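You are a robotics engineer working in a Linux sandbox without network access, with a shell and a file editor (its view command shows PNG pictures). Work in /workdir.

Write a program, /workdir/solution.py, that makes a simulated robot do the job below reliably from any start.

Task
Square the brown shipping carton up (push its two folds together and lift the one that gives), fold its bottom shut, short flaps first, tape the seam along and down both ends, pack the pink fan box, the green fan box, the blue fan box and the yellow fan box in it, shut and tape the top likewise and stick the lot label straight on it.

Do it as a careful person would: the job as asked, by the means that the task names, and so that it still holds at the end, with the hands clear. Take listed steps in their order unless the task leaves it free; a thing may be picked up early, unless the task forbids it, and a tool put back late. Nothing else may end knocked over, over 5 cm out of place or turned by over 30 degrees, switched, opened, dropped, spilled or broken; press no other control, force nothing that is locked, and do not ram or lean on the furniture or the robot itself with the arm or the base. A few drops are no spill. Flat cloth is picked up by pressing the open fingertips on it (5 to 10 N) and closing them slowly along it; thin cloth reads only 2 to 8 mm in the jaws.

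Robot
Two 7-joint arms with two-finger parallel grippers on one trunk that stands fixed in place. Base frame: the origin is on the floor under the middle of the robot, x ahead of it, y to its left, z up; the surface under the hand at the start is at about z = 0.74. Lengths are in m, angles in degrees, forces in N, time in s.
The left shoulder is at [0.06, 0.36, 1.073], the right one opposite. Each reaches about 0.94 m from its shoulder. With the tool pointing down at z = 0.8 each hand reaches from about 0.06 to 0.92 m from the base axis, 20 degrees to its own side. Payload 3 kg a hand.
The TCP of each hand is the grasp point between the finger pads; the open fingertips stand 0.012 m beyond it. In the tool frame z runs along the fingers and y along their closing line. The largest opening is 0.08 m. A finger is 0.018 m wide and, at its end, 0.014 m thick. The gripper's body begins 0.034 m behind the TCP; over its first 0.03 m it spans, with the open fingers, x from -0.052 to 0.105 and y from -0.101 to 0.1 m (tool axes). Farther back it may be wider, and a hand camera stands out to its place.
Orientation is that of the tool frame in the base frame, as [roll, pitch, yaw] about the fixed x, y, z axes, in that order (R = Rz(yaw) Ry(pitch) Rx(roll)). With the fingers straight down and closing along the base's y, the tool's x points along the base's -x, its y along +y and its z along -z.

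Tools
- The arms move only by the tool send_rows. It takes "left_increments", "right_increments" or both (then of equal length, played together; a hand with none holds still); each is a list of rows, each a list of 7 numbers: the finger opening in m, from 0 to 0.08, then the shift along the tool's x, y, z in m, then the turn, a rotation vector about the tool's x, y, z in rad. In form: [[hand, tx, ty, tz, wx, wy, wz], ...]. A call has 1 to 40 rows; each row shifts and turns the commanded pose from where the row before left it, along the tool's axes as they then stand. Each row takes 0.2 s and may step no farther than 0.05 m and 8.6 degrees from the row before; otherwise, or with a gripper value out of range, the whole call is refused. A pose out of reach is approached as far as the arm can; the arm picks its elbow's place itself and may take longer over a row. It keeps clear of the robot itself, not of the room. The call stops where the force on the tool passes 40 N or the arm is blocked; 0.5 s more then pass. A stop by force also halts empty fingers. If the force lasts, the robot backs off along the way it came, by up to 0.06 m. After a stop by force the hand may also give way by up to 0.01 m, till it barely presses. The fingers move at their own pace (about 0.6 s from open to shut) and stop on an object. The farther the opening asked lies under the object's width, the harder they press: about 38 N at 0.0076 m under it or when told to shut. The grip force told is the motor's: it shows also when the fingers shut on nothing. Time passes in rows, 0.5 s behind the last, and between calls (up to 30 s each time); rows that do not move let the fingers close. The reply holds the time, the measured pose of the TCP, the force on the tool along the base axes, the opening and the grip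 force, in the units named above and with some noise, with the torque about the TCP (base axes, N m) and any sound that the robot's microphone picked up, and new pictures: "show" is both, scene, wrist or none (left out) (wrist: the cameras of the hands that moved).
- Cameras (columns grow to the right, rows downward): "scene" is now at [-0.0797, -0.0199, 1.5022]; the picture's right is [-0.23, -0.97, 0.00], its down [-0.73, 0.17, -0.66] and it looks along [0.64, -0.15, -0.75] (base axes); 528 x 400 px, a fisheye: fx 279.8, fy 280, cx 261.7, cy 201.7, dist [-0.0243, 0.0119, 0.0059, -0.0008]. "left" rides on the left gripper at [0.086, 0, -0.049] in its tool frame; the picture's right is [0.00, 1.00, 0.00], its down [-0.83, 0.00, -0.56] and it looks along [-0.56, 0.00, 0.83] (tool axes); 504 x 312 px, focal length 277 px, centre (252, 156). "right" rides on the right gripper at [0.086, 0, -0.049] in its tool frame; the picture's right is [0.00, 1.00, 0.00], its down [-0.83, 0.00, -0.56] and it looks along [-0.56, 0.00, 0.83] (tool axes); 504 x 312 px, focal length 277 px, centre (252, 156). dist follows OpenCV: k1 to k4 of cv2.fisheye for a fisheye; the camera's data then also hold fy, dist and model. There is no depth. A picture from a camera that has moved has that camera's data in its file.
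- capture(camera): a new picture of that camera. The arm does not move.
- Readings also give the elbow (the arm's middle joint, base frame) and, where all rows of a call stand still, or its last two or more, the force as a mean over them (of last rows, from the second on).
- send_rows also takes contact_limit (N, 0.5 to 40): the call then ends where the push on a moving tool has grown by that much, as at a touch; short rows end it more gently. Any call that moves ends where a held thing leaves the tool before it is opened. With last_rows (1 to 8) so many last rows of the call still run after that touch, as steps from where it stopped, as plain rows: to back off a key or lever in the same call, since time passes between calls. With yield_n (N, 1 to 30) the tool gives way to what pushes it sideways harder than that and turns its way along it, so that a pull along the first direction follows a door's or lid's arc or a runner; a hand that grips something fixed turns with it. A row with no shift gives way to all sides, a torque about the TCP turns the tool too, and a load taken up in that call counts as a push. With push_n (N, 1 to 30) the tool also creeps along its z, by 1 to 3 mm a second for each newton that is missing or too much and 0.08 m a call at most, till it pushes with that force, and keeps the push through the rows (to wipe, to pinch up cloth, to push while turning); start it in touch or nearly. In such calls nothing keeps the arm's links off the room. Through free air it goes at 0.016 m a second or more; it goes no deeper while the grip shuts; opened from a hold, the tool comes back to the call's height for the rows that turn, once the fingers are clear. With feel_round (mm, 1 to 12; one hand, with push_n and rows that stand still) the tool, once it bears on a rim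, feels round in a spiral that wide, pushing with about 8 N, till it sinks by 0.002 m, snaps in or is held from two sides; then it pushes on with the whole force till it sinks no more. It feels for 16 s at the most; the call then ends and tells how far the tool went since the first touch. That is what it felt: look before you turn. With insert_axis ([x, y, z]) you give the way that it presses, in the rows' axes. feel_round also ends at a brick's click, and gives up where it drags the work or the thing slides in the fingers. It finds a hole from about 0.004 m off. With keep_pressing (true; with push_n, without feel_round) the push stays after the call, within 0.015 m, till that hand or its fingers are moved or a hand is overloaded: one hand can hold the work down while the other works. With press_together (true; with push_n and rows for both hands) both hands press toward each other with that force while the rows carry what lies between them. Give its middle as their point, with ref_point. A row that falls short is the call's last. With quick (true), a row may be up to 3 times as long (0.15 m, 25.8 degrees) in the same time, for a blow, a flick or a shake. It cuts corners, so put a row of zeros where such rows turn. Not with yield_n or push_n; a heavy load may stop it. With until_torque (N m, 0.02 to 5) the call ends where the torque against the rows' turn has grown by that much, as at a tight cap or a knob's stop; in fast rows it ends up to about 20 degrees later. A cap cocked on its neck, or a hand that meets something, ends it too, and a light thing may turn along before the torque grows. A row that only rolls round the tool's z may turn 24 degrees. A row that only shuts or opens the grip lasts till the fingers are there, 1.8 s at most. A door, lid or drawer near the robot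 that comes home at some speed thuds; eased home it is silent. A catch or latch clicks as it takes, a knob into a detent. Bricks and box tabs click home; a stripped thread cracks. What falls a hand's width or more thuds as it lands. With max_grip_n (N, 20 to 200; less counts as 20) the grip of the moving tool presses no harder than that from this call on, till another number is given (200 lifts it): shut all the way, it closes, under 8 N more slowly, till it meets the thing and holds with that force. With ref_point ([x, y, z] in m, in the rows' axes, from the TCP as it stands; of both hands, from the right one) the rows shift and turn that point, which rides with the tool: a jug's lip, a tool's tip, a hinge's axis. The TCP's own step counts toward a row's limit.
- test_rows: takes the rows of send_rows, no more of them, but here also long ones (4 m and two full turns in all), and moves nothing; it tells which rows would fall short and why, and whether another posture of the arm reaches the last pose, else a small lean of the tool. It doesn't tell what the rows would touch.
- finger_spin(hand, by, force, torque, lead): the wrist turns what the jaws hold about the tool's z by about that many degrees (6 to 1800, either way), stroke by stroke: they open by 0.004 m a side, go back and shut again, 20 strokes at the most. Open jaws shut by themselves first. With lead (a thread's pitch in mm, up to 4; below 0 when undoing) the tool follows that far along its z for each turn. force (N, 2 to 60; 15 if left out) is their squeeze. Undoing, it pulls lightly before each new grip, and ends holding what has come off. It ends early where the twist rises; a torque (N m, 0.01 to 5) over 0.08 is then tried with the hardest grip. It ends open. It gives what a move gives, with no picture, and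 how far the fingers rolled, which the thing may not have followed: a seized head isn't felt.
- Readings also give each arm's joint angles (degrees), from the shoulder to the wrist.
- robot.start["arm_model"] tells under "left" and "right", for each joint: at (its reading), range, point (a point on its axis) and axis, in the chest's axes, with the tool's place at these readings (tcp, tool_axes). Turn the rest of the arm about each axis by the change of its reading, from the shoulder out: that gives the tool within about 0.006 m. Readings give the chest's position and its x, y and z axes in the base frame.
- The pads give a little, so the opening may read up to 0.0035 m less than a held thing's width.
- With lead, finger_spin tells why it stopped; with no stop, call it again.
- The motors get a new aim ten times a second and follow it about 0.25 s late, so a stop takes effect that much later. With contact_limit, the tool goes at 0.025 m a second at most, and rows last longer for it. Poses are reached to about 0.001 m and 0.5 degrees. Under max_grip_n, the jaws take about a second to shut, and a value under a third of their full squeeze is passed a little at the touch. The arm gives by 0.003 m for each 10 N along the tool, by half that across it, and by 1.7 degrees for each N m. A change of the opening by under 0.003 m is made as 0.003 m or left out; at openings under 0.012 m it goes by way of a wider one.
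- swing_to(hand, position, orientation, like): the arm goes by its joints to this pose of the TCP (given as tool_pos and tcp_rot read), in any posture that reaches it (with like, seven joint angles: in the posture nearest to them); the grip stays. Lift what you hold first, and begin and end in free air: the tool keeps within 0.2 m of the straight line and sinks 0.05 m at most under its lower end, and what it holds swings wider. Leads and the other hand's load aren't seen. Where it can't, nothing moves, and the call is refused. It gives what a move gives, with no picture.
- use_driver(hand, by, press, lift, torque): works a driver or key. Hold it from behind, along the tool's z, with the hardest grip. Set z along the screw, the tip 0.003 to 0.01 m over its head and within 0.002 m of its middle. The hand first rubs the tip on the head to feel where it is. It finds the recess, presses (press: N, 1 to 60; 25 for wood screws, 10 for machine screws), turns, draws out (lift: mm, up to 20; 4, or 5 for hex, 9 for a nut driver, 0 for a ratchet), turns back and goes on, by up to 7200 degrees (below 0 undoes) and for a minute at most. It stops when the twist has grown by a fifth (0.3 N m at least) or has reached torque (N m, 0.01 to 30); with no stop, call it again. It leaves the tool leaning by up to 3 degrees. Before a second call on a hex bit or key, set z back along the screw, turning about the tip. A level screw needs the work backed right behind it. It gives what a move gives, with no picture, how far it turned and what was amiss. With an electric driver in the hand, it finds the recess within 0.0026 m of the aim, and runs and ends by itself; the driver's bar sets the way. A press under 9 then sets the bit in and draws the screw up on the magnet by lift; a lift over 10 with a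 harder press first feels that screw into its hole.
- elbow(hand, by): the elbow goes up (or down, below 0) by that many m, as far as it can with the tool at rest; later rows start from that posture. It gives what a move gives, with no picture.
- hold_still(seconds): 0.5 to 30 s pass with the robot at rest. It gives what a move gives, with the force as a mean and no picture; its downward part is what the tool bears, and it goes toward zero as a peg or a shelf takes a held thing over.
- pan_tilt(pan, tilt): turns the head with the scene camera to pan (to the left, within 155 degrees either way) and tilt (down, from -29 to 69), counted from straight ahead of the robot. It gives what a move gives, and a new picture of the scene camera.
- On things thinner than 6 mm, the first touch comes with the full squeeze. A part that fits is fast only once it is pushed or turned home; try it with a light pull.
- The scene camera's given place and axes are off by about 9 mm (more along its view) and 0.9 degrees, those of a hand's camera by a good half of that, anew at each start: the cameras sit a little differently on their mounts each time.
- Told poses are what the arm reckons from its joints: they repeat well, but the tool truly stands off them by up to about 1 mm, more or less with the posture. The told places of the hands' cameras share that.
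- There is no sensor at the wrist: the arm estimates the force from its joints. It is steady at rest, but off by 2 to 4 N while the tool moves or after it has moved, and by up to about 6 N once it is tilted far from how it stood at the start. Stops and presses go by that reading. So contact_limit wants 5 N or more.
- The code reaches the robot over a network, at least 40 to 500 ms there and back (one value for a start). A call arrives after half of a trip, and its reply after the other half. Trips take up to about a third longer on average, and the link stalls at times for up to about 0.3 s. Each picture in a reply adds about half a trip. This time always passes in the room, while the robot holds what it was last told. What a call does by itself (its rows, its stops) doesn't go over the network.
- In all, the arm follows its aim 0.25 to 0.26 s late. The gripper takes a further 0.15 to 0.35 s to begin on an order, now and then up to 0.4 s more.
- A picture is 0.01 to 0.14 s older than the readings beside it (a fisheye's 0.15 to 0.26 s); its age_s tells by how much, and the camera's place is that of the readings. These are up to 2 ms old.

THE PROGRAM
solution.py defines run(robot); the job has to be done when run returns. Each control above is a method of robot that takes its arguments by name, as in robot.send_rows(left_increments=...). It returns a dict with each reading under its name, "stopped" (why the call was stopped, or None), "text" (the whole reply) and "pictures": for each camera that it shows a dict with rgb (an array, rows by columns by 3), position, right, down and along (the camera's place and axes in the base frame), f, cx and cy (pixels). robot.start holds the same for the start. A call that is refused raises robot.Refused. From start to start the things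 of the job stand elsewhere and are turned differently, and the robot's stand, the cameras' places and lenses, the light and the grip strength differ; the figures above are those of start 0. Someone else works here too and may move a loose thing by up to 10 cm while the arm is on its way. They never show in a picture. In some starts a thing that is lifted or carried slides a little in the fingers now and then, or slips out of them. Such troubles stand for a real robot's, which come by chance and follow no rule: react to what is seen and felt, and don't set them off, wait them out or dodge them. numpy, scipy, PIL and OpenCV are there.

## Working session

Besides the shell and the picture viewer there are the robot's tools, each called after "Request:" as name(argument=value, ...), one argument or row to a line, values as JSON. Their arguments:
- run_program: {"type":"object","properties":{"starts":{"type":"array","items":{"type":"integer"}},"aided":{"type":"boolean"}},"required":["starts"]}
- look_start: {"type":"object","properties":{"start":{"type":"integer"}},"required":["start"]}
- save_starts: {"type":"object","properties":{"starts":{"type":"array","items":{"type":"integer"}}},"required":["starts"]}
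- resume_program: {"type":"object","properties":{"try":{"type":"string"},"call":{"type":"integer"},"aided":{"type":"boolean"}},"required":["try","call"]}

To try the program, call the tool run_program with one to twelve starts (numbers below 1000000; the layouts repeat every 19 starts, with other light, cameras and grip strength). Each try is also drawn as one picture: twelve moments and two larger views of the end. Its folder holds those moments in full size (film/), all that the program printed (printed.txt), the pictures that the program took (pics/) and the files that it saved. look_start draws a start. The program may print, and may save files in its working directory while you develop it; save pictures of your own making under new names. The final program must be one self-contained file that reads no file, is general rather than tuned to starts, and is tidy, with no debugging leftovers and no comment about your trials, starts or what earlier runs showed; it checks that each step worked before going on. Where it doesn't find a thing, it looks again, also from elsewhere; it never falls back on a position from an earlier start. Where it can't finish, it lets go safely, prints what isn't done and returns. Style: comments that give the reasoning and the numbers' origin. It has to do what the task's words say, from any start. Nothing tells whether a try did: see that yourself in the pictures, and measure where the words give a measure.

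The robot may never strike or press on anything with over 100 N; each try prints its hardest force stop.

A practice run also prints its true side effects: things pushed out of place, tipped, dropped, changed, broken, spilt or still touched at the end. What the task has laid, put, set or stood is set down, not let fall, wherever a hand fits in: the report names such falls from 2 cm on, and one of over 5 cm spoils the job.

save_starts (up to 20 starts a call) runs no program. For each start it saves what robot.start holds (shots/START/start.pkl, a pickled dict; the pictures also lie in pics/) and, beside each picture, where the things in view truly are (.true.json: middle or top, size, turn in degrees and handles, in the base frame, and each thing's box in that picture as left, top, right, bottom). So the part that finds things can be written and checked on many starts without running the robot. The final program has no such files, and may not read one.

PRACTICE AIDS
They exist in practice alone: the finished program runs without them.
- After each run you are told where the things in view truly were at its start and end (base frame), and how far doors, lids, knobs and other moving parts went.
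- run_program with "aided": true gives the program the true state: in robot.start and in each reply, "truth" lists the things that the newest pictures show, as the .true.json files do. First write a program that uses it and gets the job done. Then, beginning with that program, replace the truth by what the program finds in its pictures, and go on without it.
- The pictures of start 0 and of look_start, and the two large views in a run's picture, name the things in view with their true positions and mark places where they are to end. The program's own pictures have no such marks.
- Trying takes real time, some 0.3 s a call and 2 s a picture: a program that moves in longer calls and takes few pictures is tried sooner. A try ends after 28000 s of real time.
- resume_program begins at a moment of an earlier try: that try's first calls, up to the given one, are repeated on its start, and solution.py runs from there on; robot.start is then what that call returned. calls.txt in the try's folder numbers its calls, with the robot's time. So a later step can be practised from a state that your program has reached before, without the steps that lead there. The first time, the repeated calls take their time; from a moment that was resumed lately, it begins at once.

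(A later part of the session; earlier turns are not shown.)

```bash
cd /workdir && sed -n 1,365p src/g_job.py
```

```text
# ---------------------------------------------------------------- the job

OPEN, FOLDED, SHUT = (0, 0, 0, 0), (88, 50, 88, 50), (90, 90, 90, 90)
# For each box in turn: the end it goes to, where it is set down, and where its inner side is then pushed to.
PLACES = ((-1, 0.027, 0.07), (1, 0.027, 0.07), (-1, 0.027, 0.024), (1, 0.022, None))
# Each hand sees its half of the table from three sides: the point looked at, and the headings.
VIEWS = {"left": ((0.54, 0.08, TABLE), (-170, -80, 30)), "right": ((0.54, -0.35, TABLE), (170, 80, -30))}


def apart(spot, other):
    """How far two spots differ; a turn counts as the way of a point 0.1 out."""
    return np.linalg.norm((spot - other)[:2]) + 0.1 * abs(math.radians(wrap(spot[2] - other[2])))


def aligned(spot, like):
    """The spot of a thing that looks the same from both ends, with the heading nearer to that of another."""
    return np.append(spot[:2], like[2] + wrap(spot[2] - like[2], 180))


def within_reach(hand, pose):
    """A pose in free air, moved towards the shoulder or away from it till the arm reaches it at ease."""
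    inward = heading(bearing(SHOULDER[hand] - pose.position)) * np.sign(math.dist(SHOULDER[hand][:2], pose.position[:2]) - 0.38)
    poses = [pose.moved(inward * distance) for distance in np.arange(0, 0.25, 0.02)]
    return next((near for near in poses if posture(hand, near.position, near.R)[1] >= MARGIN), pose)


def joints_for(hand, pose, wrist=None):
    """The best posture for a pose, or the one whose last joint is nearest to an angle."""
    options = [joints for joints, _ in postures(hand, *pose[:2]) or postures(hand, *within_reach(hand, pose)[:2])]
    if not options:
        raise Trouble(f"the {hand} arm cannot reach {pose.position.round(2)}")
    return options[0] if wrist is None else min(options, key=lambda joints: abs(joints[6] - wrist))


def both(make, *keys):
    """The two hands' paths through the poses `make(side, *key)`."""
    return {hand: [make(side, *key) for key in keys] for hand, side in SIDE.items()}


def found(thing, share=0.5):
    """A rightly placed shape finds edges under 0.7 to 1 of its outline, a wrong one under far less."""
    return thing.match > share and thing.evidence >= 12


class Job:
    def __init__(self, robot):
        self.rig = Rig(robot)
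        self.table = self.carton = self.gun = self.label = self.leaflet = self.work = None  # spots
        self.boxes, self.offered = {}, None  # the spots of the fan boxes on the table, and the last one taken to the carton
        self.stance, self.skew, self.flaps = None, 0, OPEN  # the flat carton has no stance
        self.pictures = []  # those of the latest look
        self.gun_home, self.gun_out, self.hold = None, False, NOMINAL_HOLD  # it is out from being lifted till it is back home
        self.label_on = "feeder"  # then "hand", then "carton"
        self.put_back = None  # how to get rid of what a hand holds, should trouble come

    # ------------------------------------------------------------ getting about

    def swing(self, **goals):
        """Swings each hand to its (pose, posture). One that finds no way tries again when the other has moved or parked."""
        rig = self.rig
        for hand in [hand for hand, goal in goals.items() if not rig.swing(hand, *goal)]:
            for idle in set(HANDS) - set(goals):
                if rig.aim[idle].position[2] > CLEAR_Z - 0.01 and rig.opening(idle) > 0.07:
                    rig.swing(idle, PARK[idle], joints_for(idle, PARK[idle]))
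            if not rig.swing(hand, *goals[hand]):
                raise Trouble(f"the {hand} arm finds no way to {goals[hand][0].position.round(2)}")

    def glide(self, step=0.04, **poses):
        """Straight through free air; an arm that winds itself up to a joint's end while still far off swings the rest."""
        try:
            self.rig.move(**poses, step=step)
        except FellShort:
            self.swing(**{hand: (pose, joints_for(hand, pose)) for hand, pose in poses.items()
                          if math.dist(pose.position, self.rig.aim[hand].position) > 0.04})

    def rise(self, *hands, to=CLEAR_Z):
        low = {hand: within_reach(hand, self.rig.aim[hand].raised(to)) for hand in hands if self.rig.aim[hand].position[2] < to - 0.005}
        if low:
            self.glide(**low)

    def fly(self, over=CLEAR_Z, wrist=None, **paths):
        """Up to a height, through free air and down to the start of each hand's path, and along it."""
        self.rise(*paths, to=over)
        starts = {hand: path if isinstance(path, Pose) else path[0] for hand, path in paths.items()}
        self.swing(**{hand: (within_reach(hand, pose.raised(max(over, pose.position[2]))), joints_for(hand, pose, wrist))
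                      for hand, pose in starts.items()})
        self.rig.move(**paths)

    def carry(self, hand, pose, over=CLEAR_Z):
        """Takes what a hand holds to a pose, level with it or higher, and turning the way that the wrist's last joint allows."""
        rig = self.rig
        height = max(pose.position[2], rig.aim[hand].position[2])
        start, above = (within_reach(hand, end.raised(height)).opened(0) for end in (rig.aim[hand], pose))
        rig.move(**{hand: start}, step=0.02)
        change = joints_for(hand, pose) - rig.joints(hand)
        middle = between(start, above, 0.5)._replace(R=rot(Z, SIDE[hand] * (change[6] - change[0] - change[2]) / 2) @ start.R)
        try:
            rig.move(**{hand: [middle, above, pose.opened(0)]}, step=0.03)
        except FellShort:
            self.fly(**{hand: pose.opened(0)}, over=over)

    def park(self, *hands):
        away = {hand: PARK[hand] for hand in hands if np.linalg.norm(self.rig.aim[hand].position - PARK[hand].position) > 0.005}
        if away:
            self.fly(**away)

    def let_go(self):
        """After trouble the hands draw back along their fingers, put back what they hold and go to their parking places."""
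        rig = self.rig
        for hand in HANDS:
            with contextlib.suppress(Trouble):
                pose = rig.aim[hand] = rig.pose(hand).opened(rig.aim[hand].opening)
                if pose.position[2] < CLEAR_Z - 0.005:
                    rig.move(**{hand: pose.moved(Z * 0.01 - pose.R[:, 2] * 0.03)}, step=0.01, loose=True)
        if self.put_back:
            with contextlib.suppress(Dropped):
                self.put_back()
            self.put_back = None
        for hand in HANDS:
            with contextlib.suppress(Trouble):
                self.park(hand)

    # ------------------------------------------------------------ looking

    def outlooks(self, views=VIEWS):
        """Pictures of the table from one place after another, for as long as they are asked for."""
        self.park(*HANDS)
        yield self.rig.picture("scene")
        for hand, (target, yaws) in views.items():
            for yaw in yaws:
                self.fly(**{hand: within_reach(hand, gaze(np.array(target), yaw, 0.48))})
                yield self.rig.picture(hand)
            self.park(hand)

    def locate(self, what, finder, pictures=()):
        """Searches the whole table for a thing, in the given pictures and then in new ones."""
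        for picture in itertools.chain(pictures, self.outlooks()):
            with contextlib.suppress(Trouble):
                thing = finder(picture, self.table)
                fit([thing], [picture])
                if found(thing):
                    self.park(*HANDS)
                    return thing
        raise Trouble(f"{what} was not found")

    def locate_box(self, colour, pictures=()):
        """Of a box's two headings, the one nearer to ahead suits the wrist's last joint."""
        box = self.locate(f"the {colour} fan box", partial(find_box, colour), pictures)
        box.values[2] = wrap(box.values[2] + 10, 180) - 10
        return box

    def refit(self, thing, *cameras, steps=(0.02, 0.02, 10), variants=((),)):
        """Fits a thing to new pictures. Someone may have moved it by 0.1 m, so the search starts all round."""
        self.pictures = [self.rig.picture(name) for name in cameras]
        shifts = (0, -0.04, 0.04, -0.08, 0.08)
        guesses = [(*shifted(thing.spot, along, left), *more) for along in shifts for left in shifts for more in variants]
        rim = table_rim(self.table) if thing.colour in BOX_COLOURS else None  # the floor may have a box's colour
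        search(thing, self.pictures, guesses, steps, rim=rim)
        fit([thing], self.pictures)
        return found(thing)

    def still_there(self, thing, *cameras):
        """From close up a camera sees so little of a thing that a search would slide along it, so it is only fitted."""
        fit([thing], [self.rig.picture(name) for name in cameras], (0.01, 0.005, 0.003))
        return found(thing)

    def survey(self):
        """Finds everything, and learns how the cameras sit on their mounts from seeing it all from many sides."""
        self.rig.call("pan_tilt", pan=-12, tilt=48)
        pictures = list(self.outlooks())
        self.table = find_table(pictures[0])
        carton = self.locate("the flat carton", find_flat_carton, pictures)
        gun, label = self.locate("the tape gun", find_gun, pictures), self.locate("the label", find_label, pictures)
        boxes = [self.locate_box(colour, pictures) for colour in BOX_COLOURS]
        if crease_side(carton.spot, pictures[:1]) < 0:
            carton.values[2] += 180
        fit([carton, gun, label, *boxes], pictures, (0.03, 0.02, 0.008, 0.004), list(self.rig.cameras.values()))
        self.table = find_table(pictures[0])
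        leaflet = find_leaflet(pictures[0], self.table)
        fit([leaflet], pictures[:1])
        self.carton, self.gun, self.label, self.leaflet = carton.spot, gun.spot, label.spot, leaflet.spot
        self.carton[2] = 85 + wrap(self.carton[2] - 85)
        self.boxes, self.gun_home = {box.colour: box.spot for box in boxes}, self.gun

    def carton_shape(self):
        if self.stance is None:
            return lying("card", FLAT_CARTON, self.carton)
        return made_up(self.stance, self.carton, self.flaps, self.skew)

    def measure(self):
        """Looks at the carton with the head and from beyond both ends, and takes its spot, skew and flaps from that."""
        flat = self.stance is None
        for turn in (0, -30, 30):
            carton = self.carton_shape()
            seen_as = (*self.carton[:2], (85 if flat else self.carton[2]) + turn)
            views = {hand: within_reach(hand, watching(side, seen_as, 0.8 if flat else 0.87)) for hand, side in SIDE.items()}
            self.fly(left=views["left"].opened(0 if self.label_on == "hand" else 0.08), right=views["right"])
            steps = (0.02, 0.02, 10) if flat else (0.02, 0.02, 10, 0 if self.stance.shut else 8, 20, 20, 20, 20)
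            skews = [(skew,) for skew in (0, 25, 50, 70, 85)] if self.stance == TUBE else [()]  # it may have sunk back
            if self.refit(carton, "scene", *HANDS, steps=steps, variants=skews):
                break
        else:
            if not flat:
                raise Trouble("the carton does not stand as it should")
            carton = self.locate("the flat carton", find_flat_carton)
        self.carton = aligned(carton.spot, self.carton)
        if not flat:
            self.skew, self.flaps = carton.values[3], np.minimum(carton.values[4:], 90)

    def confirm(self):
        """A last look before the hands touch the carton."""
        carton = self.carton_shape()
        carton.spread[3:] = 1
        if not (self.refit(carton, "scene") or self.refit(carton, "scene", *HANDS)) or apart(carton.spot, self.carton) > 0.02:
            raise Trouble("the carton is not where it was")

    # ------------------------------------------------------------ making room

    def fixed_blocks(self):
        """What has to stay where it is."""
        return feeder_blocks(self.label) + leaflet_blocks(self.leaflet) + ([] if self.gun_out else gun_blocks(self.gun))

    def blocks_around(self, colour=None):
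        """All that lies on the table but one box."""
        others = [box_block(spot) for other, spot in self.boxes.items() if other != colour]
        return self.fixed_blocks() + others + [carton_block(self.carton, self.stance, self.carton_shape().quads()[..., 2].max())]

    def pick_box(self, colour, choose):
        """Grips a fan box as `choose(spot)` says, looking at it from above and again just before the fingers go round it."""
        rig = self.rig
        for _ in range(6):
            grip = choose(self.boxes[colour])
            self.fly(left=on_box(self.boxes[colour], grip).raised(0.9))
            for z, look in ((0.9, self.refit), (0.815, self.still_there)):
                spot = self.boxes[colour]
                rig.move(left=[on_box(spot, grip).raised(rig.aim["left"].position[2]), on_box(spot, grip).raised(z)])
                box = lying(colour, FAN_BOX, spot)
                seen = look(box, "left", "scene")
                self.boxes[colour] = aligned((box if seen else self.locate_box(colour)).spot, spot)
                if not seen or apart(self.boxes[colour], spot) > 0.012:
                    break
            else:
                pose = on_box(self.boxes[colour], grip)
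                with contextlib.suppress(Touched):
                    rig.move(left=[pose.raised(0.81), pose], step=0.005, contact_limit=10)
                    if 0.033 < rig.grip("left", 0, 20) < 0.049:  # the box is 0.045 wide, or 0.038 on its side
                        self.put_back = partial(self.return_box, self.boxes[colour], grip)
                        return grip
                    rig.grip("left", pose.opening)
        raise Trouble(f"the {colour} fan box could not be picked up")

    def carry_box(self, pose):
        rig = self.rig
        if rig.aim["left"].position[2] < 0.87:
            rig.move(left=rig.aim["left"].raised(0.87), step=0.02)
        self.carry("left", pose)
        if rig.opening("left") < 0.03:
            raise Dropped("the box has slipped out")

    def set_box_down(self, spot, grip):
        pose = on_box(spot, grip)
        self.carry_box(pose.raised(0.87))
        self.rig.move(left=pose.opened(0).raised(0.83))
        with contextlib.suppress(Touched):  # a box that has slid in the fingers meets the table sooner
            self.rig.move(left=pose.opened(0), step=0.005, contact_limit=8)
        self.rig.grip("left", pose.opening)
        self.put_back = None
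        self.rise("left")

    def return_box(self, spot, grip):
        """From anywhere, the carton included."""
        if self.rig.opening("left") > 0.03:
            self.rise("left", to=1.0)
            self.set_box_down(spot, grip)

    def slide_box(self, colour):
        """Draws a box out of a tight place with a fingertip on its top."""
        pose, shift = plan_slide(self.boxes[colour], self.table, self.blocks_around(colour))
        self.fly(left=[pose.raised(0.9), pose.moved(Z * 0.02)])
        self.rig.move(left=[pose, pose.moved(shift), pose.moved(shift + Z * 0.02)], step=0.005)

    def move_box(self, colour, taken):
        """Works towards a box lying clear of the spheres `taken`, where it is easy to pick up for packing."""
        blocks, goals = self.blocks_around(colour), []

        def choose(spot):
            grip = plan_grip(spot, OTHER_GRIPS, blocks)
            goals.append(plan_box_place(spot, grip, taken, self.table, blocks))
            return grip

        try:
            grip = self.pick_box(colour, choose)
            self.set_box_down(goals[-1], grip)
        except NoRoom:
            self.slide_box(colour)
        except Dropped:  # it is then looked for with the others
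            self.put_back = None

    def locate_boxes(self):
        self.park(*HANDS)
        scene = self.rig.picture("scene")
        self.boxes = {colour: self.locate_box(colour, [scene]).spot for colour in self.boxes}

    def clear_away(self, *uses):
        """Moves the boxes that are in the way of some uses of space, beginning with the outermost."""
        taken = np.concatenate([filled(use)[0] for use in uses])
        for _ in range(9):
            self.locate_boxes()
            in_the_way = [colour for colour, spot in self.boxes.items() if gap(taken, [box_block(spot)]) < ROOM]
            if not in_the_way:
                return
            self.move_box(max(in_the_way, key=lambda colour: self.boxes[colour][1]), taken)
        raise Trouble("the fan boxes could not be cleared away")

    def drag(self, goal, offset):
        """Slides the flat carton to a spot. The fingers are sent 0.003 to 0.007 into it, which the arms' give makes 9 to 19 N."""
        def hands(*shares, up=0.0):
            return {hand: [dragging(self.carton, goal, share, 0.7455 + up, offset)[hand] for share in shares] for hand in HANDS}

        self.fly(**hands(0, up=0.025))
        self.confirm()
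        self.rig.move(**hands(0, up=0.01), step=0.005)
        self.rig.move(**hands(0), step=0.002)
        self.rig.move(**hands(*np.linspace(0, 1, 2 + int(abs(goal[2] - self.carton[2]) / 5))[1:]), step=0.004)
        self.rig.move(**hands(1, up=0.025), step=0.01)
        self.carton = goal
        self.measure()

    def make_room(self):
        """Chooses where to work, clears that of boxes and brings the flat carton to where it can be squared up."""
        blocks = self.fixed_blocks()
        self.work = plan_work(self.table, self.label, blocks)
        for _ in range(12):  # the fingers slip on the card, so a drag may go only half of its way
            goal = plan_squaring(self.carton, self.work, self.table, blocks)
            uses = [*squaring_uses(goal, self.work), *work_uses(self.work)]
            if apart(goal, self.carton) < 0.008:
                return self.clear_away(*uses)
            way = plan_drag(self.carton, goal, self.table, blocks)
            # In a turn of more than 30 degrees the arms would meet, so the hands then take a new hold.
            goal = way[0] + (way[1] - way[0]) * 30 / max(30, abs(way[1][2] - way[0][2]))
            offset = plan_press(self.carton, goal, self.table, blocks)
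            swept = [flat_rims(a + (b - a) * share) for a, b in zip(way, way[1:]) for share in np.linspace(0.2, 1, 5)]
            self.clear_away(*swept, *drag_uses(self.carton, goal, offset), *uses)
            self.drag(goal, offset)
        raise Trouble("the flat carton could not be brought to a free place")

    # ------------------------------------------------------------ squaring and turning

    def square_up(self):
        """The creases spring back by some 45 degrees, so the walls are bent to 135, or farther if that was too little."""
        if self.stance is None:
            self.make_room()
        bend = 135
        for _ in range(4):
            if self.stance and self.skew < 5:
                return
            self.raise_fold(bend)
            if self.skew < 20:
                bend = min(155, bend + self.skew)
        raise Trouble("the carton does not stay square")

    def raise_fold(self, bend):
        """Pushes the two folds together and lifts the right one, which gives; a leaning tube is taken up where it stands."""
```

```bash
cd /workdir && sed -n 365,945p src/g_job.py | sed -n 1,330p
```

```text
        """Pushes the two folds together and lifts the right one, which gives; a leaning tube is taken up where it stands."""
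        rig, start, flat = self.rig, 0, self.carton
        if self.stance:
            start = 90 - self.skew
            flat = shifted(self.carton, END_WALL / 2 * cosd(start) - lower_wall(RAISED))

        def folds(*keys):
            if not start:
                return both(raising, *[(flat, *key) for key in keys])
            # The left hand could not reach much farther, so now the lower wall stays put and the right fold swings round it.
            return {"left": [raising(1, flat, max(angle, RAISED), *rest) for angle, *rest in keys],
                    "right": [raising(-1, shifted(flat, lower_wall(RAISED) - lower_wall(angle)), angle, *rest) for angle, *rest in keys]}

        self.fly(**folds((start, -0.014, 0.1), (start, -0.012, 0.025)))
        self.confirm()
        rig.move(**folds((start, -0.008)), step=0.005)
        self.carton, self.stance, self.skew = shifted(flat, lower_wall(RAISED)), TUBE, 0
        # 0.009 of squeeze from each side is about 23 N, enough to start the buckling; less holds the fold later.
        rig.move(**folds((start, np.interp(start, (10, 25, 76), (0.009, 0.004, 0)))), step=0.002)
        way = ((4, 0.009), (10, 0.009), (15, 0.006), (25, 0.004), (40, 0.003), (50, 0.002), (60, 0.002), (RAISED, 0.002),
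               (76, 0), (82, 0), (90, 0), (102, 0))
        rig.move(**folds(*[key for key in way if key[0] > start]), step=0.004)
        rig.move(left=[raising(1, flat, 102, -out, up) for out, up in ((0.02, 0.01), (0.05, 0.1), (0.13, 0.25))], step=0.02)
        rig.move(right=[leaning_over(flat, a) for a in np.linspace(102, bend, 6)], step=0.005)
        rig.wait(6)
        rig.move(right=[leaning_over(flat, a, 0.1775) for a in np.linspace(bend, 90, 6)] + [leaning_over(flat, 80, 0.2145)], step=0.006)
        self.measure()

    def at_ends(self, point, roll, tilt, *keys):
        """Both hands' paths at the carton's end walls, through pairs of a height and a distance from the middle."""
        return both(at_end, *[(np.append(point[:2], z), self.carton[2], roll, half, tilt) for z, half in keys])

    def clasp(self, point, roll, tilt):
        """Takes the carton between the hands. Each is sent 0.006 into its end wall, which the arms' give makes about 13 N."""
        rig, hands = self.rig, partial(self.at_ends, point, roll, tilt)
        self.fly(**hands((CLEAR_Z, 0.19), (TURN_Z, 0.15), (point[2], 0.14)))
        self.confirm()
        rig.move(**hands((point[2], 0.131)), step=0.005)
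        free = rig.force("left") - rig.force("right")
        rig.move(**hands((point[2], CLASPED)), step=0.003)
        if (rig.force("left") - rig.force("right") - free) @ heading(self.carton[2]) / 2 < 6:
            raise Trouble("the hands did not feel the carton between them")

    def unclasp(self, point, tilt):
        self.rig.move(**self.at_ends(point, 0, tilt, (point[2], 0.13)), step=0.004)
        self.rig.move(**self.at_ends(point, 0, tilt, (point[2], 0.145), (1.0, 0.16)))
        self.rig.move(**self.at_ends(point, 0, 30, (CLEAR_Z, 0.2)))
        self.measure()

    def turn(self, turn):
        """Turns the carton's near side up, and sets it down at the work spot."""
        if self.stance == turn.after:
            return
        rig, start, goal = self.rig, self.carton, landing(turn, self.work)
        self.clear_away(*turn_uses(turn, start, goal, turn.tilt), *work_uses(self.work))
        first, last = turn_grips(turn, start, goal)
        self.clasp(first, -90, 6)
        rig.move(**both(at_end, (first + Z * 0.02, start[2], -90, CLASPED)), step=0.01)
        turning = [(np.append((first + (last - first) * share)[:2], TURN_Z), start[2] + (goal[2] - start[2]) * share,
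                    90 * share - 90, CLASPED) for share in np.linspace(0, 1, 19)]
        try:
            rig.move(**both(at_end, *turning, (last + Z * 0.035, goal[2], 0, CLASPED)), step=0.02)
        except Trouble:  # it is set down as it stood before the hands let go
            rig.move(**both(at_end, turning[0], (first, start[2], -90, CLASPED)), step=0.01)
            raise
        rig.move(**both(at_end, *[(last + Z * 0.035 * (1 - share), goal[2], 0, CLASPED, 6 + (turn.tilt - 6) * min(1, share * 1.15))
                                  for share in np.linspace(0, 1, 13)[1:]]), step=0.003)
        self.carton, self.stance, self.flaps = goal, turn.after, OPEN
        self.unclasp(last, turn.tilt)

    def carry_carton(self, goal, tilt=25):
        """On its taped bottom the carton slides. On the edges of its flaps it has to be lifted, and sags by half of that."""
        start, height, up = self.carton, self.stance.height + CARRY_UP, 0 if self.stance == UPRIGHT else 0.03
        self.clasp(axes(start, height)[0], 0, tilt)
        for spot, lift, step in ((start, up, 0.008), (goal, up, 0.006), (goal, 0, 0.003)):
            self.rig.move(**both(at_end, (axes(spot, height + lift)[0], spot[2], 0, CLASPED, tilt)), step=step, turn=2)
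        self.carton = goal
        self.unclasp(axes(goal, height)[0], tilt)

    def fetch(self):
        """The arms have room to work on the carton only near the work spot, so one that has strayed is carried back."""
        if apart(self.carton, self.work) > 0.025:
            self.carry_carton(self.work)

    # ------------------------------------------------------------ flaps

    def fold_short_flaps(self):
        """A flap springs back by about 49 degrees, so each is held at 136, deep in the empty carton."""
        def keys(*pairs):
            return both(on_short_flap, *[(self.carton, *pair) for pair in pairs])

        self.fetch()
        self.fly(**keys((-0.02, 0.17), (-0.015, 0.1)))
        self.confirm()
        self.rig.move(**keys((-0.015, 0.07), (0, 0.07), (0.025, 0.063), (0.045, 0.048), (0.057, 0.025), (0.06, 0.002)), step=0.008)
        deep = (0.06, -0.03), (0.05, -0.033), (0.042, -0.036), (0.036, -0.038)
        self.rig.move(**keys(*deep), step=0.004)
        self.rig.wait(12)
        self.rig.move(**keys(*deep[-2::-1], (0.06, 0.01)), step=0.006)
        self.rig.move(**keys((0.06, 0.06), (0.03, 0.15)))
        self.flaps = (85, 0, 85, 0)
        self.measure()
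        if min(self.flaps[::2]) < 40:  # between the upright long flaps a lying one shows little of its angle
            raise Trouble("a short flap has not stayed down")

    def long_flap_path(self, side, *keys):
        return [on_long_flap(side, self.carton, self.stance, *key) for key in keys]

    def reach_long_flaps(self, angles):
        """Each hand comes from its own end. The right one goes on to its flap, and the left one's way there is given.

        The right arm swings that last piece too: rows would turn its wrist's bulge towards the left hand.
        """
        self.fetch()
        poses = {hand: on_long_flap(SIDE[hand], self.carton, self.stance, angle, off=0.02) for hand, angle in zip(HANDS, angles)}
        self.fly(**{hand: pose.moved(Z * 0.16 + heading(self.carton[2]) * 0.12 * SIDE[hand]) for hand, pose in poses.items()})
        self.fly(right=poses["right"], over=poses["right"].position[2] + 0.16)
        self.rig.lift_elbow("right")
        return [poses["left"].moved(Z * 0.1), poses["left"]]

    def release_long_flaps(self):
        """After a while under the fingers the flaps stay at about 50 degrees, low enough for one hand to press both."""
        self.rig.wait(10)
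        _, e, f = axes(self.carton)
        self.rig.move(**{hand: [self.rig.aim[hand].moved(Z * 0.1 - f * 0.03 * side + e * out * side) for out in (0, 0.12)]
                         for hand, side in SIDE.items()}, step=0.015)
        self.flaps = FOLDED
        self.measure()
        if min(self.flaps[::2]) < 60 or min(self.flaps[1::2]) < 40:
            raise Trouble("the flaps have not stayed folded")

    def fold_long_flaps(self):
        self.rig.move(left=self.reach_long_flaps((0, 0)))
        keys = [(angle,) for angle in range(0, 61, 10)] + [(angle, 0.047) for angle in (66, 75, 84)]
        self.rig.move(**{hand: self.long_flap_path(side, *keys) for hand, side in SIDE.items()}, step=0.008)
        self.release_long_flaps()

    def fold_short_top_flaps(self):
        """The boxes leave no room to overbend the short flaps. So one finger of each hand holds its short flap down
        while the other draws the far long flap over both; that flap then keeps them down.
        """
        rig = self.rig

        def corners(*keys):
            return both(at_corner, *[(self.carton, *key) for key in keys])

        self.fetch()
        self.fly(**corners((-0.08, 0.2, 0.023, -25), (-0.03, 0.1, 0.023, -25), (-0.015, 0.05, 0.023, -25)))
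        self.confirm()
        short = (0, 0.05), (0.02, 0.045), (0.024, 0.03), (0.024, 0.01), (0.024, -0.008)
        rig.move(**corners(*[(*pair, 0.023, -25) for pair in short]), step=0.005)
        rig.move(**corners(*[(0.024, -0.008, 0.023, -25 - 18 * min(1, 2 * share), 0.08 - 0.06 * share)
                             for share in np.linspace(0, 1, 16)[1:]]), loose=True)
        # The far finger, 0.034 from the near one's back, now stays put on its flap while the near one slips out.
        height, across = 0.034 * sind(43) - 0.008, 0.034 * cosd(43) + 0.023
        rig.move(**corners(*[(0.024, height, across, -43 + 36 * min(1, 1.6 * share), 0.02 + 0.044 * share, True)
                             for share in np.linspace(0, 1, 13)[1:]]), loose=True)
        rig.move(**corners((0.024, 0.004, across - 0.003, -7, 0.064, True)), step=0.003, loose=True)
        rig.wait(6)
        away = (0.024, 0.03, 0.055), (0, 0.08, 0.06), (-0.05, 0.15, 0.05), (-0.08, 0.22, 0.05)
        rig.move(**corners(*[(*key, -7, 0.064, True) for key in away]), step=0.01, loose=True)
        self.flaps = (88, 0, 88, 49)
        self.measure()
        if min(self.flaps[::2]) < 60 or self.flaps[3] < 35:
            raise Trouble("the short flaps have not stayed down")

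    def fold_long_top_flaps(self):
        """The right hand presses the far flap home and so holds the carton against the push on the near one."""
        rig, descent = self.rig, self.reach_long_flaps((0, 30))
        rig.move(right=self.long_flap_path(-1, (35,), (50,), (60,), (66, 0.05), (75, 0.05), (85, 0.05), (90, 0.05, -0.006)), step=0.008)
        rig.move(left=descent)
        keys = [(angle,) for angle in range(0, 61, 10)] + [(angle, 0.047) for angle in (66, 75, 86)]
        rig.move(left=self.long_flap_path(1, *keys), step=0.008)
        self.release_long_flaps()

    # ------------------------------------------------------------ tape

    def sight_gun(self):
        """Brings the open fingers over the gun's handle, looking on the way down, and tells if the gun has stayed put."""
        rig = self.rig
        self.fly(right=pivoting(self.gun, NOMINAL_HOLD, 0).opened(0.05).raised(0.92))
        for z, look in ((0.92, self.refit), (0.815, self.still_there)):
            spot = self.gun
            pose = pivoting(spot, NOMINAL_HOLD, 0).opened(0.05)
            rig.move(right=[pose.raised(rig.aim["right"].position[2]), pose.raised(z)])
            gun = lying("gun", GUN + Z * GUN_Z, spot)
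            seen = look(gun, "right", "scene")
            self.gun = (gun if seen else self.locate("the tape gun", find_gun)).spot
            if not seen or apart(self.gun, spot) > 0.012:
                return False
        return True

    def take_gun(self, way):
        """Grips the handle loosely, lets the gun swing nose down in the jaws along a way, grips it hard and tells if it has it."""
        rig, first = self.rig, way[0].opened(0.05)
        with contextlib.suppress(Touched, Dropped):
            rig.move(right=[first.moved(-0.04 * first.R[:, 2]), first], step=0.005, contact_limit=10)
            if 0.016 < rig.grip("right", 0, 20) < 0.028:  # the handle is 0.022 wide
                self.gun_out, self.hold, self.put_back = True, NOMINAL_HOLD, self.withdraw_gun
                rig.move(right=way[1:], step=0.012)
                if rig.grip("right", 0) > 0.016:
                    rig.move(right=rig.aim["right"].moved(Z * 0.05), step=0.015)
                    return True
        self.put_back = None
        rig.grip("right", 0.05)
        return False

    def pick_gun(self):
        """Takes the gun from its place. It fails once the gun has slipped out."""
        self.park("right")
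        for _ in range(5):
            if not self.sight_gun():
                continue
            if not self.gun_out and apart(self.gun, self.gun_home) > 0.04:  # someone has given it a new place
                self.gun_home = self.gun
            if self.take_gun([pivoting(self.gun, NOMINAL_HOLD, pitch) for pitch in np.linspace(0, NOMINAL_HOLD[0], 16)]):
                return
            if self.gun_out:
                raise Dropped("the tape gun has slipped out")
        raise Trouble("the tape gun could not be picked up")

    def shove_gun(self, gun):
        rig, (pose, shift) = self.rig, plan_shove(gun, self.table, self.blocks_around())
        self.fly(right=pose.moved(Z * 0.06))
        with contextlib.suppress(Touched):
            rig.move(right=pose, step=0.005, contact_limit=10)
            rig.move(right=pose.moved(shift), step=0.004, contact_limit=30)
        rig.move(right=rig.aim["right"].moved(-0.015 * unit(shift)), step=0.005)

    def topple_gun(self, gun):
        rig, (pose, shift) = self.rig, plan_toppling(gun, self.table, self.blocks_around())
        self.fly(right=pose.moved(Z * 0.03))
        with contextlib.suppress(Touched):
            rig.move(right=pose.moved(Z * -0.015), step=0.005, contact_limit=8)
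        rig.move(right=rig.aim["right"].moved(shift), step=0.006, push_n=8)
        rig.aim["right"] = rig.pose("right").opened(0)

    def make_way(self, gun):
        spot, tilt = plan_making_way(gun, self.carton, self.stance, self.table, self.fixed_blocks())
        passed = [rims(made_up(self.stance, self.carton + (spot - self.carton) * share).quads()) for share in (0.5, 1)]
        self.clear_away(*passed, *carrying_uses(spot, self.stance, tilt))
        self.carry_carton(spot, tilt)

    def free_gun(self, gun):
        """For a gun whose handle cannot be gripped as it lies: the first remedy that there is room for."""
        for remedy in (self.topple_gun, self.make_way) if on_edge(gun) else (self.make_way, self.shove_gun):
            with contextlib.suppress(NoRoom):
                return remedy(gun)
        raise Trouble("there is no room for the fingers at the tape gun")

    def recover_gun(self):
        """Gets a gun that has slipped out back to about its place, and the right way up."""
        def look(views):
            return without_tape(list(self.outlooks(views)), self.carton, LEVELS[self.stance][2])

        for _ in range(8):
            pictures = look(VIEWS)
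            part = find_gun_part(pictures, self.table)
            pictures += look({"left": (part, (70, -10, -90))} if part[1] > self.carton[1] else {"right": (part, (-70, 10, 90))})
            gun = find_fallen_gun(pictures, find_gun_part(pictures, self.table))
            self.gun = np.append(gun.position[:2], bearing(gun.R[:, 0]))
            if gun.R[2, 2] > cosd(15) and apart(self.gun, self.gun_home) < 0.08:
                return
            try:
                way = plan_righting(gun, self.table, self.blocks_around())
            except NoRoom:
                self.free_gun(gun)
                continue
            self.fly(right=way[0].opened(0.05).moved(-0.08 * way[0].R[:, 2]))
            if self.take_gun(way):
                beside = (gun.carrying(ROLLER) - axes(self.carton)[0]) @ heading(self.carton[2]) < -HALF_LENGTH - 0.06
                self.return_gun() if beside else self.withdraw_gun()
            if not self.gun_out:
                return
        raise Trouble("the tape gun could not be brought back")

    def measure_hold(self):
        """The gun may have slid in the jaws, so the left camera sees how it sits."""
        rig, (left, right) = self.rig, showing(self.work).values()
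        self.carry("right", right, over=GUN_CLEAR_Z)
        self.fly(left=[watching(1, self.carton), within_reach("left", left)])
        gun, pictures = carried("gun", GUN, rig.pose("right"), gun_holding, self.hold, (6, 0.006, 0.004)), [rig.picture("left")]
        rig.move(left=watching(1, self.carton))
        search(gun, pictures, [(self.hold[0] + turn, *self.hold[1:]) for turn in range(-20, 21, 5)], (3, 0.006, 0))
        fit([gun], pictures, (0.008, 0.005, 0.003))
        if not found(gun, 0.3):  # the tape and the roller are left out of its shape, and hide part of it from here
            raise Trouble("the tape gun does not sit in the hand as it should")
        self.hold = gun.values

    def return_gun(self):
        """Stands the gun on its nose at its place, lets it swing down flat in the loose jaws and sees how it lies."""
        rig, hold = self.rig, self.hold
        upright = pivoting(self.gun_home, hold, hold[0])
        self.carry("right", upright.moved(Z * 0.035), over=GUN_CLEAR_Z)
        with contextlib.suppress(Touched):  # a gun that has drooped meets the table sooner
            rig.move(right=upright.moved(Z * 0.002), step=0.004, contact_limit=10)
        rig.grip("right", 0, 20)
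        rig.move(right=[pivoting(self.gun_home, hold, pitch) for pitch in np.linspace(hold[0], 0, 16)[1:]], step=0.012, loose=True)
        rig.grip("right", 0.05)
        self.put_back = None
        self.rise("right", to=0.92)
        gun = lying("gun", GUN + Z * GUN_Z, self.gun_home)
        self.gun_out = not (self.refit(gun, "right", "scene") and apart(gun.spot, self.gun_home) < 0.03)
        self.gun = gun.spot
        self.rise("right")

    def withdraw_gun(self):
        """From anywhere: the gun goes home high up once the left hand is out of the way."""
        if self.rig.opening("right") > 0.016:
            self.rig.grip("right", 0)
            self.rise("right", to=GUN_CLEAR_Z)
            if self.rig.aim["left"].position[2] < 1.05:
                with contextlib.suppress(Trouble):
                    self.release_carton(0.08)  # flaps without tape spring up by 0.06
            self.return_gun()

    def follow_carton(self, *cameras):
        """The empty carton sways or slides under the hands, and the tape takes only within 0.012 of the seam."""
        carton = lying("card", SHUT_CARTON + Z * LEVELS[self.stance][2], self.carton)
        pictures = [self.rig.picture(name) for name in cameras]
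        search(carton, pictures, [carton.values], (0.008, 0.008, 4))
        fit([carton], pictures, (0.01, 0.005, 0.003))
        if not found(carton, 0.35) or apart(carton.spot, self.carton) > 0.045:  # the gun hides much of it
            raise Trouble("the carton is not where it was")
        self.carton = carton.spot

    def hold_carton(self, along):
        """The left hand presses the long flaps down with about 19 N.

        It first swings into a posture whose wrist bulges away from the gun. A swing sags, so that is done beside the carton,
```

```bash
cd /workdir && sed -n 695,945p src/g_job.py
```

```text
        and far enough from the shoulder: an upper arm that passes through the upright winds its joints up.
        """
        holder = partial(holding, self.carton, self.stance, along)
        beside = holding(shifted(self.carton, 0, 0.13), self.stance, min(along, -0.04), 47, 0.025)
        self.fly(left=[beside, holder(47, 0.025)], over=TABLE, wrist=-175)
        self.rig.move(left=[*map(holder, (47, 54, 62, 70, 80, 90)), holder(90, -0.012)], step=0.004, turn=2)
        if self.rig.pose("left").position[2] > holder(90, 0.004).position[2]:
            raise Trouble("the long flaps do not lie flat")

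    def release_carton(self, height=0.02):
        """Straight towards the robot at first, which keeps the hand's camera 0.02 from the gun."""
        lifted = self.rig.aim["left"].raised(LEVELS[self.stance][2] + 0.015 + height)
        self.rig.move(left=[lifted, lifted.moved(Z * 0.005 - axes(self.carton)[2] * 0.13)], step=0.02)
        self.glide(left=standing_by(self.carton, self.stance), step=0.02)

    def start_strip(self, turn):
        """While the left hand holds the flaps and the carton, the roller climbs an end and comes down on the seam.

        The climb works the handle out of the jaws by up to 0.015, so the roller is lowered till tape is heard coming off.
        """
        rig, hold = self.rig, self.hold
        self.follow_carton(*HANDS)
        spot = shifted(self.carton, 0, 0, turn)
        rig.move(right=[rolling(spot, self.stance, hold, *key) for key in ((0.18, 0, -78), (0.17, -0.05, -83))], step=0.008)
        rig.move(right=up_the_end(spot, self.stance, hold, rig.readings["right_finger_force"]), step=0.003, turn=2)
        for slide in np.arange(0.017, -0.008, -0.003):
            self.hold = hold - np.array([0, slide, 0])
            rig.move(right=rolling(spot, self.stance, self.hold, 0.11, ON_SEAM, STEEP, 4), step=0.004)
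            if "rip" in rig.readings["heard"]:
                return self.release_carton()
        self.hold = hold
        raise Trouble("the tape does not stick")

    def tape_from_left(self):
        """Up the left end and along the seam; lifting the gun then tears the tape on its blade."""
        rig = self.rig
        rig.move(right=gun_approach(self.carton, self.stance, self.hold), step=0.03)
        rig.lift_elbow("right")
        self.hold_carton(-0.075)
        self.start_strip(0)
        self.follow_carton("right")
        gun, way = partial(rolling, self.carton, self.stance, self.hold), np.linspace((0.105, STEEP), (-0.115, -55), 10)
        rig.move(right=[gun(along, ON_SEAM, pitch, 5.8) for along, pitch in way], step=0.008)
        rig.move(right=gun(-0.17, 0.08, -55), step=0.008)
        self.flaps = SHUT

    def tape_from_right(self):
        """Up the right end and lapped over the first strip."""
        rig, turning = self.rig, gun_turning(self.work, self.hold)
        beside = rolling(shifted(self.carton, 0, 0, 180), self.stance, self.hold, 0.18, 0, -80)
        rig.move(right=turning, step=0.02)
        self.hold_carton(0.06)
        rig.move(right=beside, step=0.02)
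        rig.lift_elbow("right")
        self.start_strip(180)
        gun = partial(rolling, shifted(self.carton, 0, 0, 180), self.stance, self.hold)
        rig.move(right=[gun(0.105, ON_SEAM, STEEP, 5.8), gun(0.08, ON_SEAM, STEEP, 5.8), gun(0.085, 0.1, STEEP)], step=0.008)
        rig.move(right=[gun(0.19, 0.06, -80), *turning[::-1]], step=0.02)

    def tape(self):
        """Tapes till nothing is bare. The tape should run 0.06 down the ends; if after five goes it does not, 0.04 will do."""
        for leg in (0.06,) * 5 + (0.04,) * 3:
            if self.gun_out:
                self.recover_gun()
                self.measure()
            bare = bare_parts(self.carton, LEVELS[self.stance][2], leg, self.pictures)
            if not bare and not self.gun_out:
                return
            self.fetch()
            self.pick_gun()
            self.measure_hold()
            for strip, needed in ((self.tape_from_left, bare - {"right end"}), (self.tape_from_right, "right end" in bare)):
                if not needed:
                    continue
                if self.hold[1] < -0.139 or not 75 < self.hold[0] < 95:  # the handle, which ends at -0.152, has worked loose
                    break
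                self.confirm()
                self.fly(left=standing_by(self.carton, self.stance))
                strip()
                self.measure_hold()
            self.return_gun()
            self.measure()
        raise Trouble("the tape does not stick")

    # ------------------------------------------------------------ packing

    def packed(self):
        """The colours that the left hand sees inside the carton, from above it."""
        self.fly(left=inside(self.carton, 1.02, 0, opening=0.08))
        picture = self.rig.picture("left")
        floor = grid(self.carton, np.arange(-0.115, 0.116, 0.005), np.arange(-0.08, 0.081, 0.005), 0.785)
        # A box's top covers 230 of these points; print and shadows take up to half of them.
        return [colour for colour in BOX_COLOURS if picture.sample(picture.mask(colour) * picture.clear, floor).sum() > 40]

    def pack(self, colour):
        """The first two boxes go to the ends, the others between them."""
        for _ in range(7):
            if self.offered == colour and colour in self.packed():  # it may have got there in spite of trouble
                self.boxes.pop(colour, None)
                return self.measure()
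            self.fetch()
            self.locate_boxes()
            try:
                grip = self.pick_box(colour, lambda spot: plan_grip(spot, PACKING_GRIPS, self.blocks_around(colour)))
                self.offered = colour
                self.lay_in(colour, grip, *PLACES[-len(self.boxes)])
            except NoRoom:
                self.move_box(colour, rims(self.carton_shape().quads()))
            except Dropped:
                self.put_back = None
        raise Trouble(f"the {colour} fan box could not be packed")

    def lay_in(self, colour, grip, side, along, pushed_to):
        rig = self.rig

        def at(z, along, roll=0, opening=0.0, across=0.027):
            return inside(self.carton, z, side * along, across, side * roll, opening)

        self.carry_box(at(0.99, 0))
        box = carried(colour, FAN_BOX, rig.pose("left"), box_holding, (grip[1], grip[3], 0), (0.01, 0.005, 8))
        fit([box], [rig.picture("left")])
        # Box and hand share the 0.17 between the long walls only if it is held 0.009 to 0.045 beyond its middle.
        if found(box) and not (0.011 < box.values[0] < 0.043 and abs(box.values[2]) < 12):
            return self.put_back()
        # The hand's body is nearly as long as the carton, so it gets off the middle only by leaning.
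        rig.move(left=[at(z, 0.014, 13) for z in (0.88, 0.84)], step=0.012)
        for along in (along, along - 0.006):  # a finger that lands on a packed box tries again nearer to the middle
            with contextlib.suppress(Touched):
                rig.move(left=[at(0.825, along, 13), at(0.783, along, 13)], step=0.005, contact_limit=10)
            if rig.pose("left").position[2] < 0.798:
                break
        rig.move(left=rig.pose("left").opened(0))  # this takes the wrist off a flap that it may have come to rest on
        rig.grip("left", 0.058)
        self.put_back = None
        rig.move(left=[at(0.815, along - 0.005, 13, 0.058), at(0.83, 0, 0, 0.058)], step=0.008)
        if pushed_to:  # the fingers go down shut beside the box and push it by opening
            opening = min(0.08, 2 * pushed_to)
            first, last = along - 0.039, pushed_to - 0.014 - opening / 2
            rig.grip("left", 0)
            with contextlib.suppress(Touched):
                rig.move(left=[at(0.82, first), at(0.777, first, across=0.024)], step=0.005, contact_limit=10)
                shares = *np.linspace(0.1, 1, 10), 1, 1
                rig.move(left=[at(0.777, first + (last - first) * share, 0, opening * share, 0.024) for share in shares], loose=True)
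            rig.move(left=at(0.8, last - 0.006, 0, opening - 0.01), step=0.01, loose=True)
        rig.move(left=at(1.0, 0, 0, None), step=0.03)

    # ------------------------------------------------------------ the label

    def sight_label(self):
        """Looks at the label from where the left hand is, and tells if it lies where it was thought to."""
        spot, label = self.label, lying("white", LABEL, self.label)
        seen = self.refit(label, "left", "scene")
        self.label = aligned((label if seen else self.locate("the label", find_label)).spot, spot)
        return seen and apart(self.label, spot) < 0.012

    def peel_label(self):
        """Sets the carton aside if need be, pinches the label's loose end and peels it off the feeder."""
        rig = self.rig
        for _ in range(6):
            self.park("right")
            self.fly(left=gaze(np.append(self.label[:2], LABEL_Z), self.label[2], 0.34, 15))
            if not self.sight_label():
                continue
            goal, tilt = plan_labelling(self.carton, self.label, self.table, self.fixed_blocks())
            if apart(goal, self.carton) > 0.015:
                self.carry_carton(goal, tilt)
                continue
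            before = peeling(self.label, -0.035, 0.04)
            self.fly(left=[before.moved(Z * 0.12), before.moved(Z * 0.03)])
            if self.sight_label():
                break
        else:
            raise Trouble("the label does not stay in its place")
        rig.move(left=[peeling(self.label, pulled, 0.04) for pulled in (-0.035, 0)], step=0.005, contact_limit=16)
        rig.grip("left", 0)
        rig.move(left=[peeling(self.label, pulled) for pulled in (0.02, 0.06, 0.115)], step=0.004)
        self.label_on = "hand"
        rig.move(left=rig.aim["left"].moved(Z * 0.06 - heading(self.label[2]) * 0.03), step=0.01)

    def lay_label(self):
        """The left hand lays the hanging end on and pays the label out; the right one holds that end down."""
        rig, lay, dab = self.rig, partial(laying, self.carton), partial(dabbing, self.carton)
        self.park("left")
        left_behind = lying("white", LABEL, self.label)
        fit([left_behind], [rig.picture("scene")])
        if found(left_behind):
            self.label_on = "feeder"
            raise Trouble("the label has stayed on the feeder")
        self.fly(left=lay(0, 0.181), right=dab(-0.1, 0.1))
        self.confirm()
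        rig.move(left=lay(0, 0.096), step=0.02)
        # The fingertips stay 0.099, the label's free length, from where its end has come down.
        way = (-0.0105, 0.0874), (-0.001, 0.076), (0.007, 0.0655), (0.0145, 0.055), (0.021, 0.045), (0.026, 0.032), (0.031, 0.028)
        rig.move(left=[lay(*key) for key in way], step=0.004)
        rig.move(right=[dab(-0.08, 0.04), dab(-0.052, 0.012)], step=0.02)
        rig.move(right=[dab(-0.052, -0.003), dab(-0.052, 0.005), dab(-0.03, 0.005), dab(-0.03, -0.003)], step=0.002)
        rig.grip("left", 0.014)
        self.label_on = "carton"
        rig.move(left=[lay(0.055, 0.028, 0.014), lay(0.09, 0.03, 0.014)], step=0.003)
        rig.move(left=lay(0.2, 0.15, 0.014))

    def stick_label(self):
        rig = self.rig
        if self.label_on == "feeder":
            self.peel_label()
        if self.label_on == "hand":
            self.lay_label()
        else:
            self.fly(right=dabbing(self.carton, -0.03, 0.03, 10))
        for along in (-0.01, 0.01, 0.03, 0.045):  # more upright now, so that the hand's camera clears the carton
            rig.move(right=[rig.aim["right"].moved(Z * 0.012), dabbing(self.carton, along, 0.009, 10)], step=0.008)
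            rig.move(right=dabbing(self.carton, along, -0.003, 10), step=0.002)
        self.measure()
        label = lying("white", LABEL + Z * (LEVELS[UPRIGHT][2] - LABEL_Z), shifted(self.carton, 0, -LABEL_ACROSS))
        fit([label], self.pictures)
        if not found(label) or abs(label.spot[2] - self.carton[2]) > 5:
            raise Trouble("the label does not lie straight on the carton")

    def attempt(self, step):
        """Does a step; after trouble the hands let go, the carton is looked at anew and the step is begun again."""
        for tries_left in (3, 2, 1, 0):
            try:
                if tries_left < 3 and self.carton is not None:
                    self.measure()
                return step()
            except Trouble as trouble:
                self.let_go()
                if not tries_left:
                    raise
                print(f"Trying again because {trouble}.")

    def steps(self):
        return [("look at the table", self.survey), ("square the carton up", self.square_up),
                ("stand it bottom up", partial(self.turn, TURNS[0])), ("fold the short bottom flaps", self.fold_short_flaps),
                ("fold the long bottom flaps", self.fold_long_flaps), ("tape the bottom", self.tape),
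                ("lay it on its side", partial(self.turn, TURNS[1])), ("stand it upright", partial(self.turn, TURNS[2])),
                *[(f"pack the {colour} fan box", partial(self.pack, colour)) for colour in BOX_COLOURS],
                ("fold the short top flaps", self.fold_short_top_flaps), ("fold the long top flaps", self.fold_long_top_flaps),
                ("tape the top", self.tape), ("stick the label on", self.stick_label),
                ("clear the hands", partial(self.park, *HANDS))]


def run(robot):
    job = Job(robot)
    steps = job.steps()
    for i, (_, step) in enumerate(steps):
        try:
            job.attempt(step)
        except Trouble as trouble:
            print(f"Stopped because {trouble}. Not done: " + "; ".join(name for name, _ in steps[i:]) + ".")
            return
```

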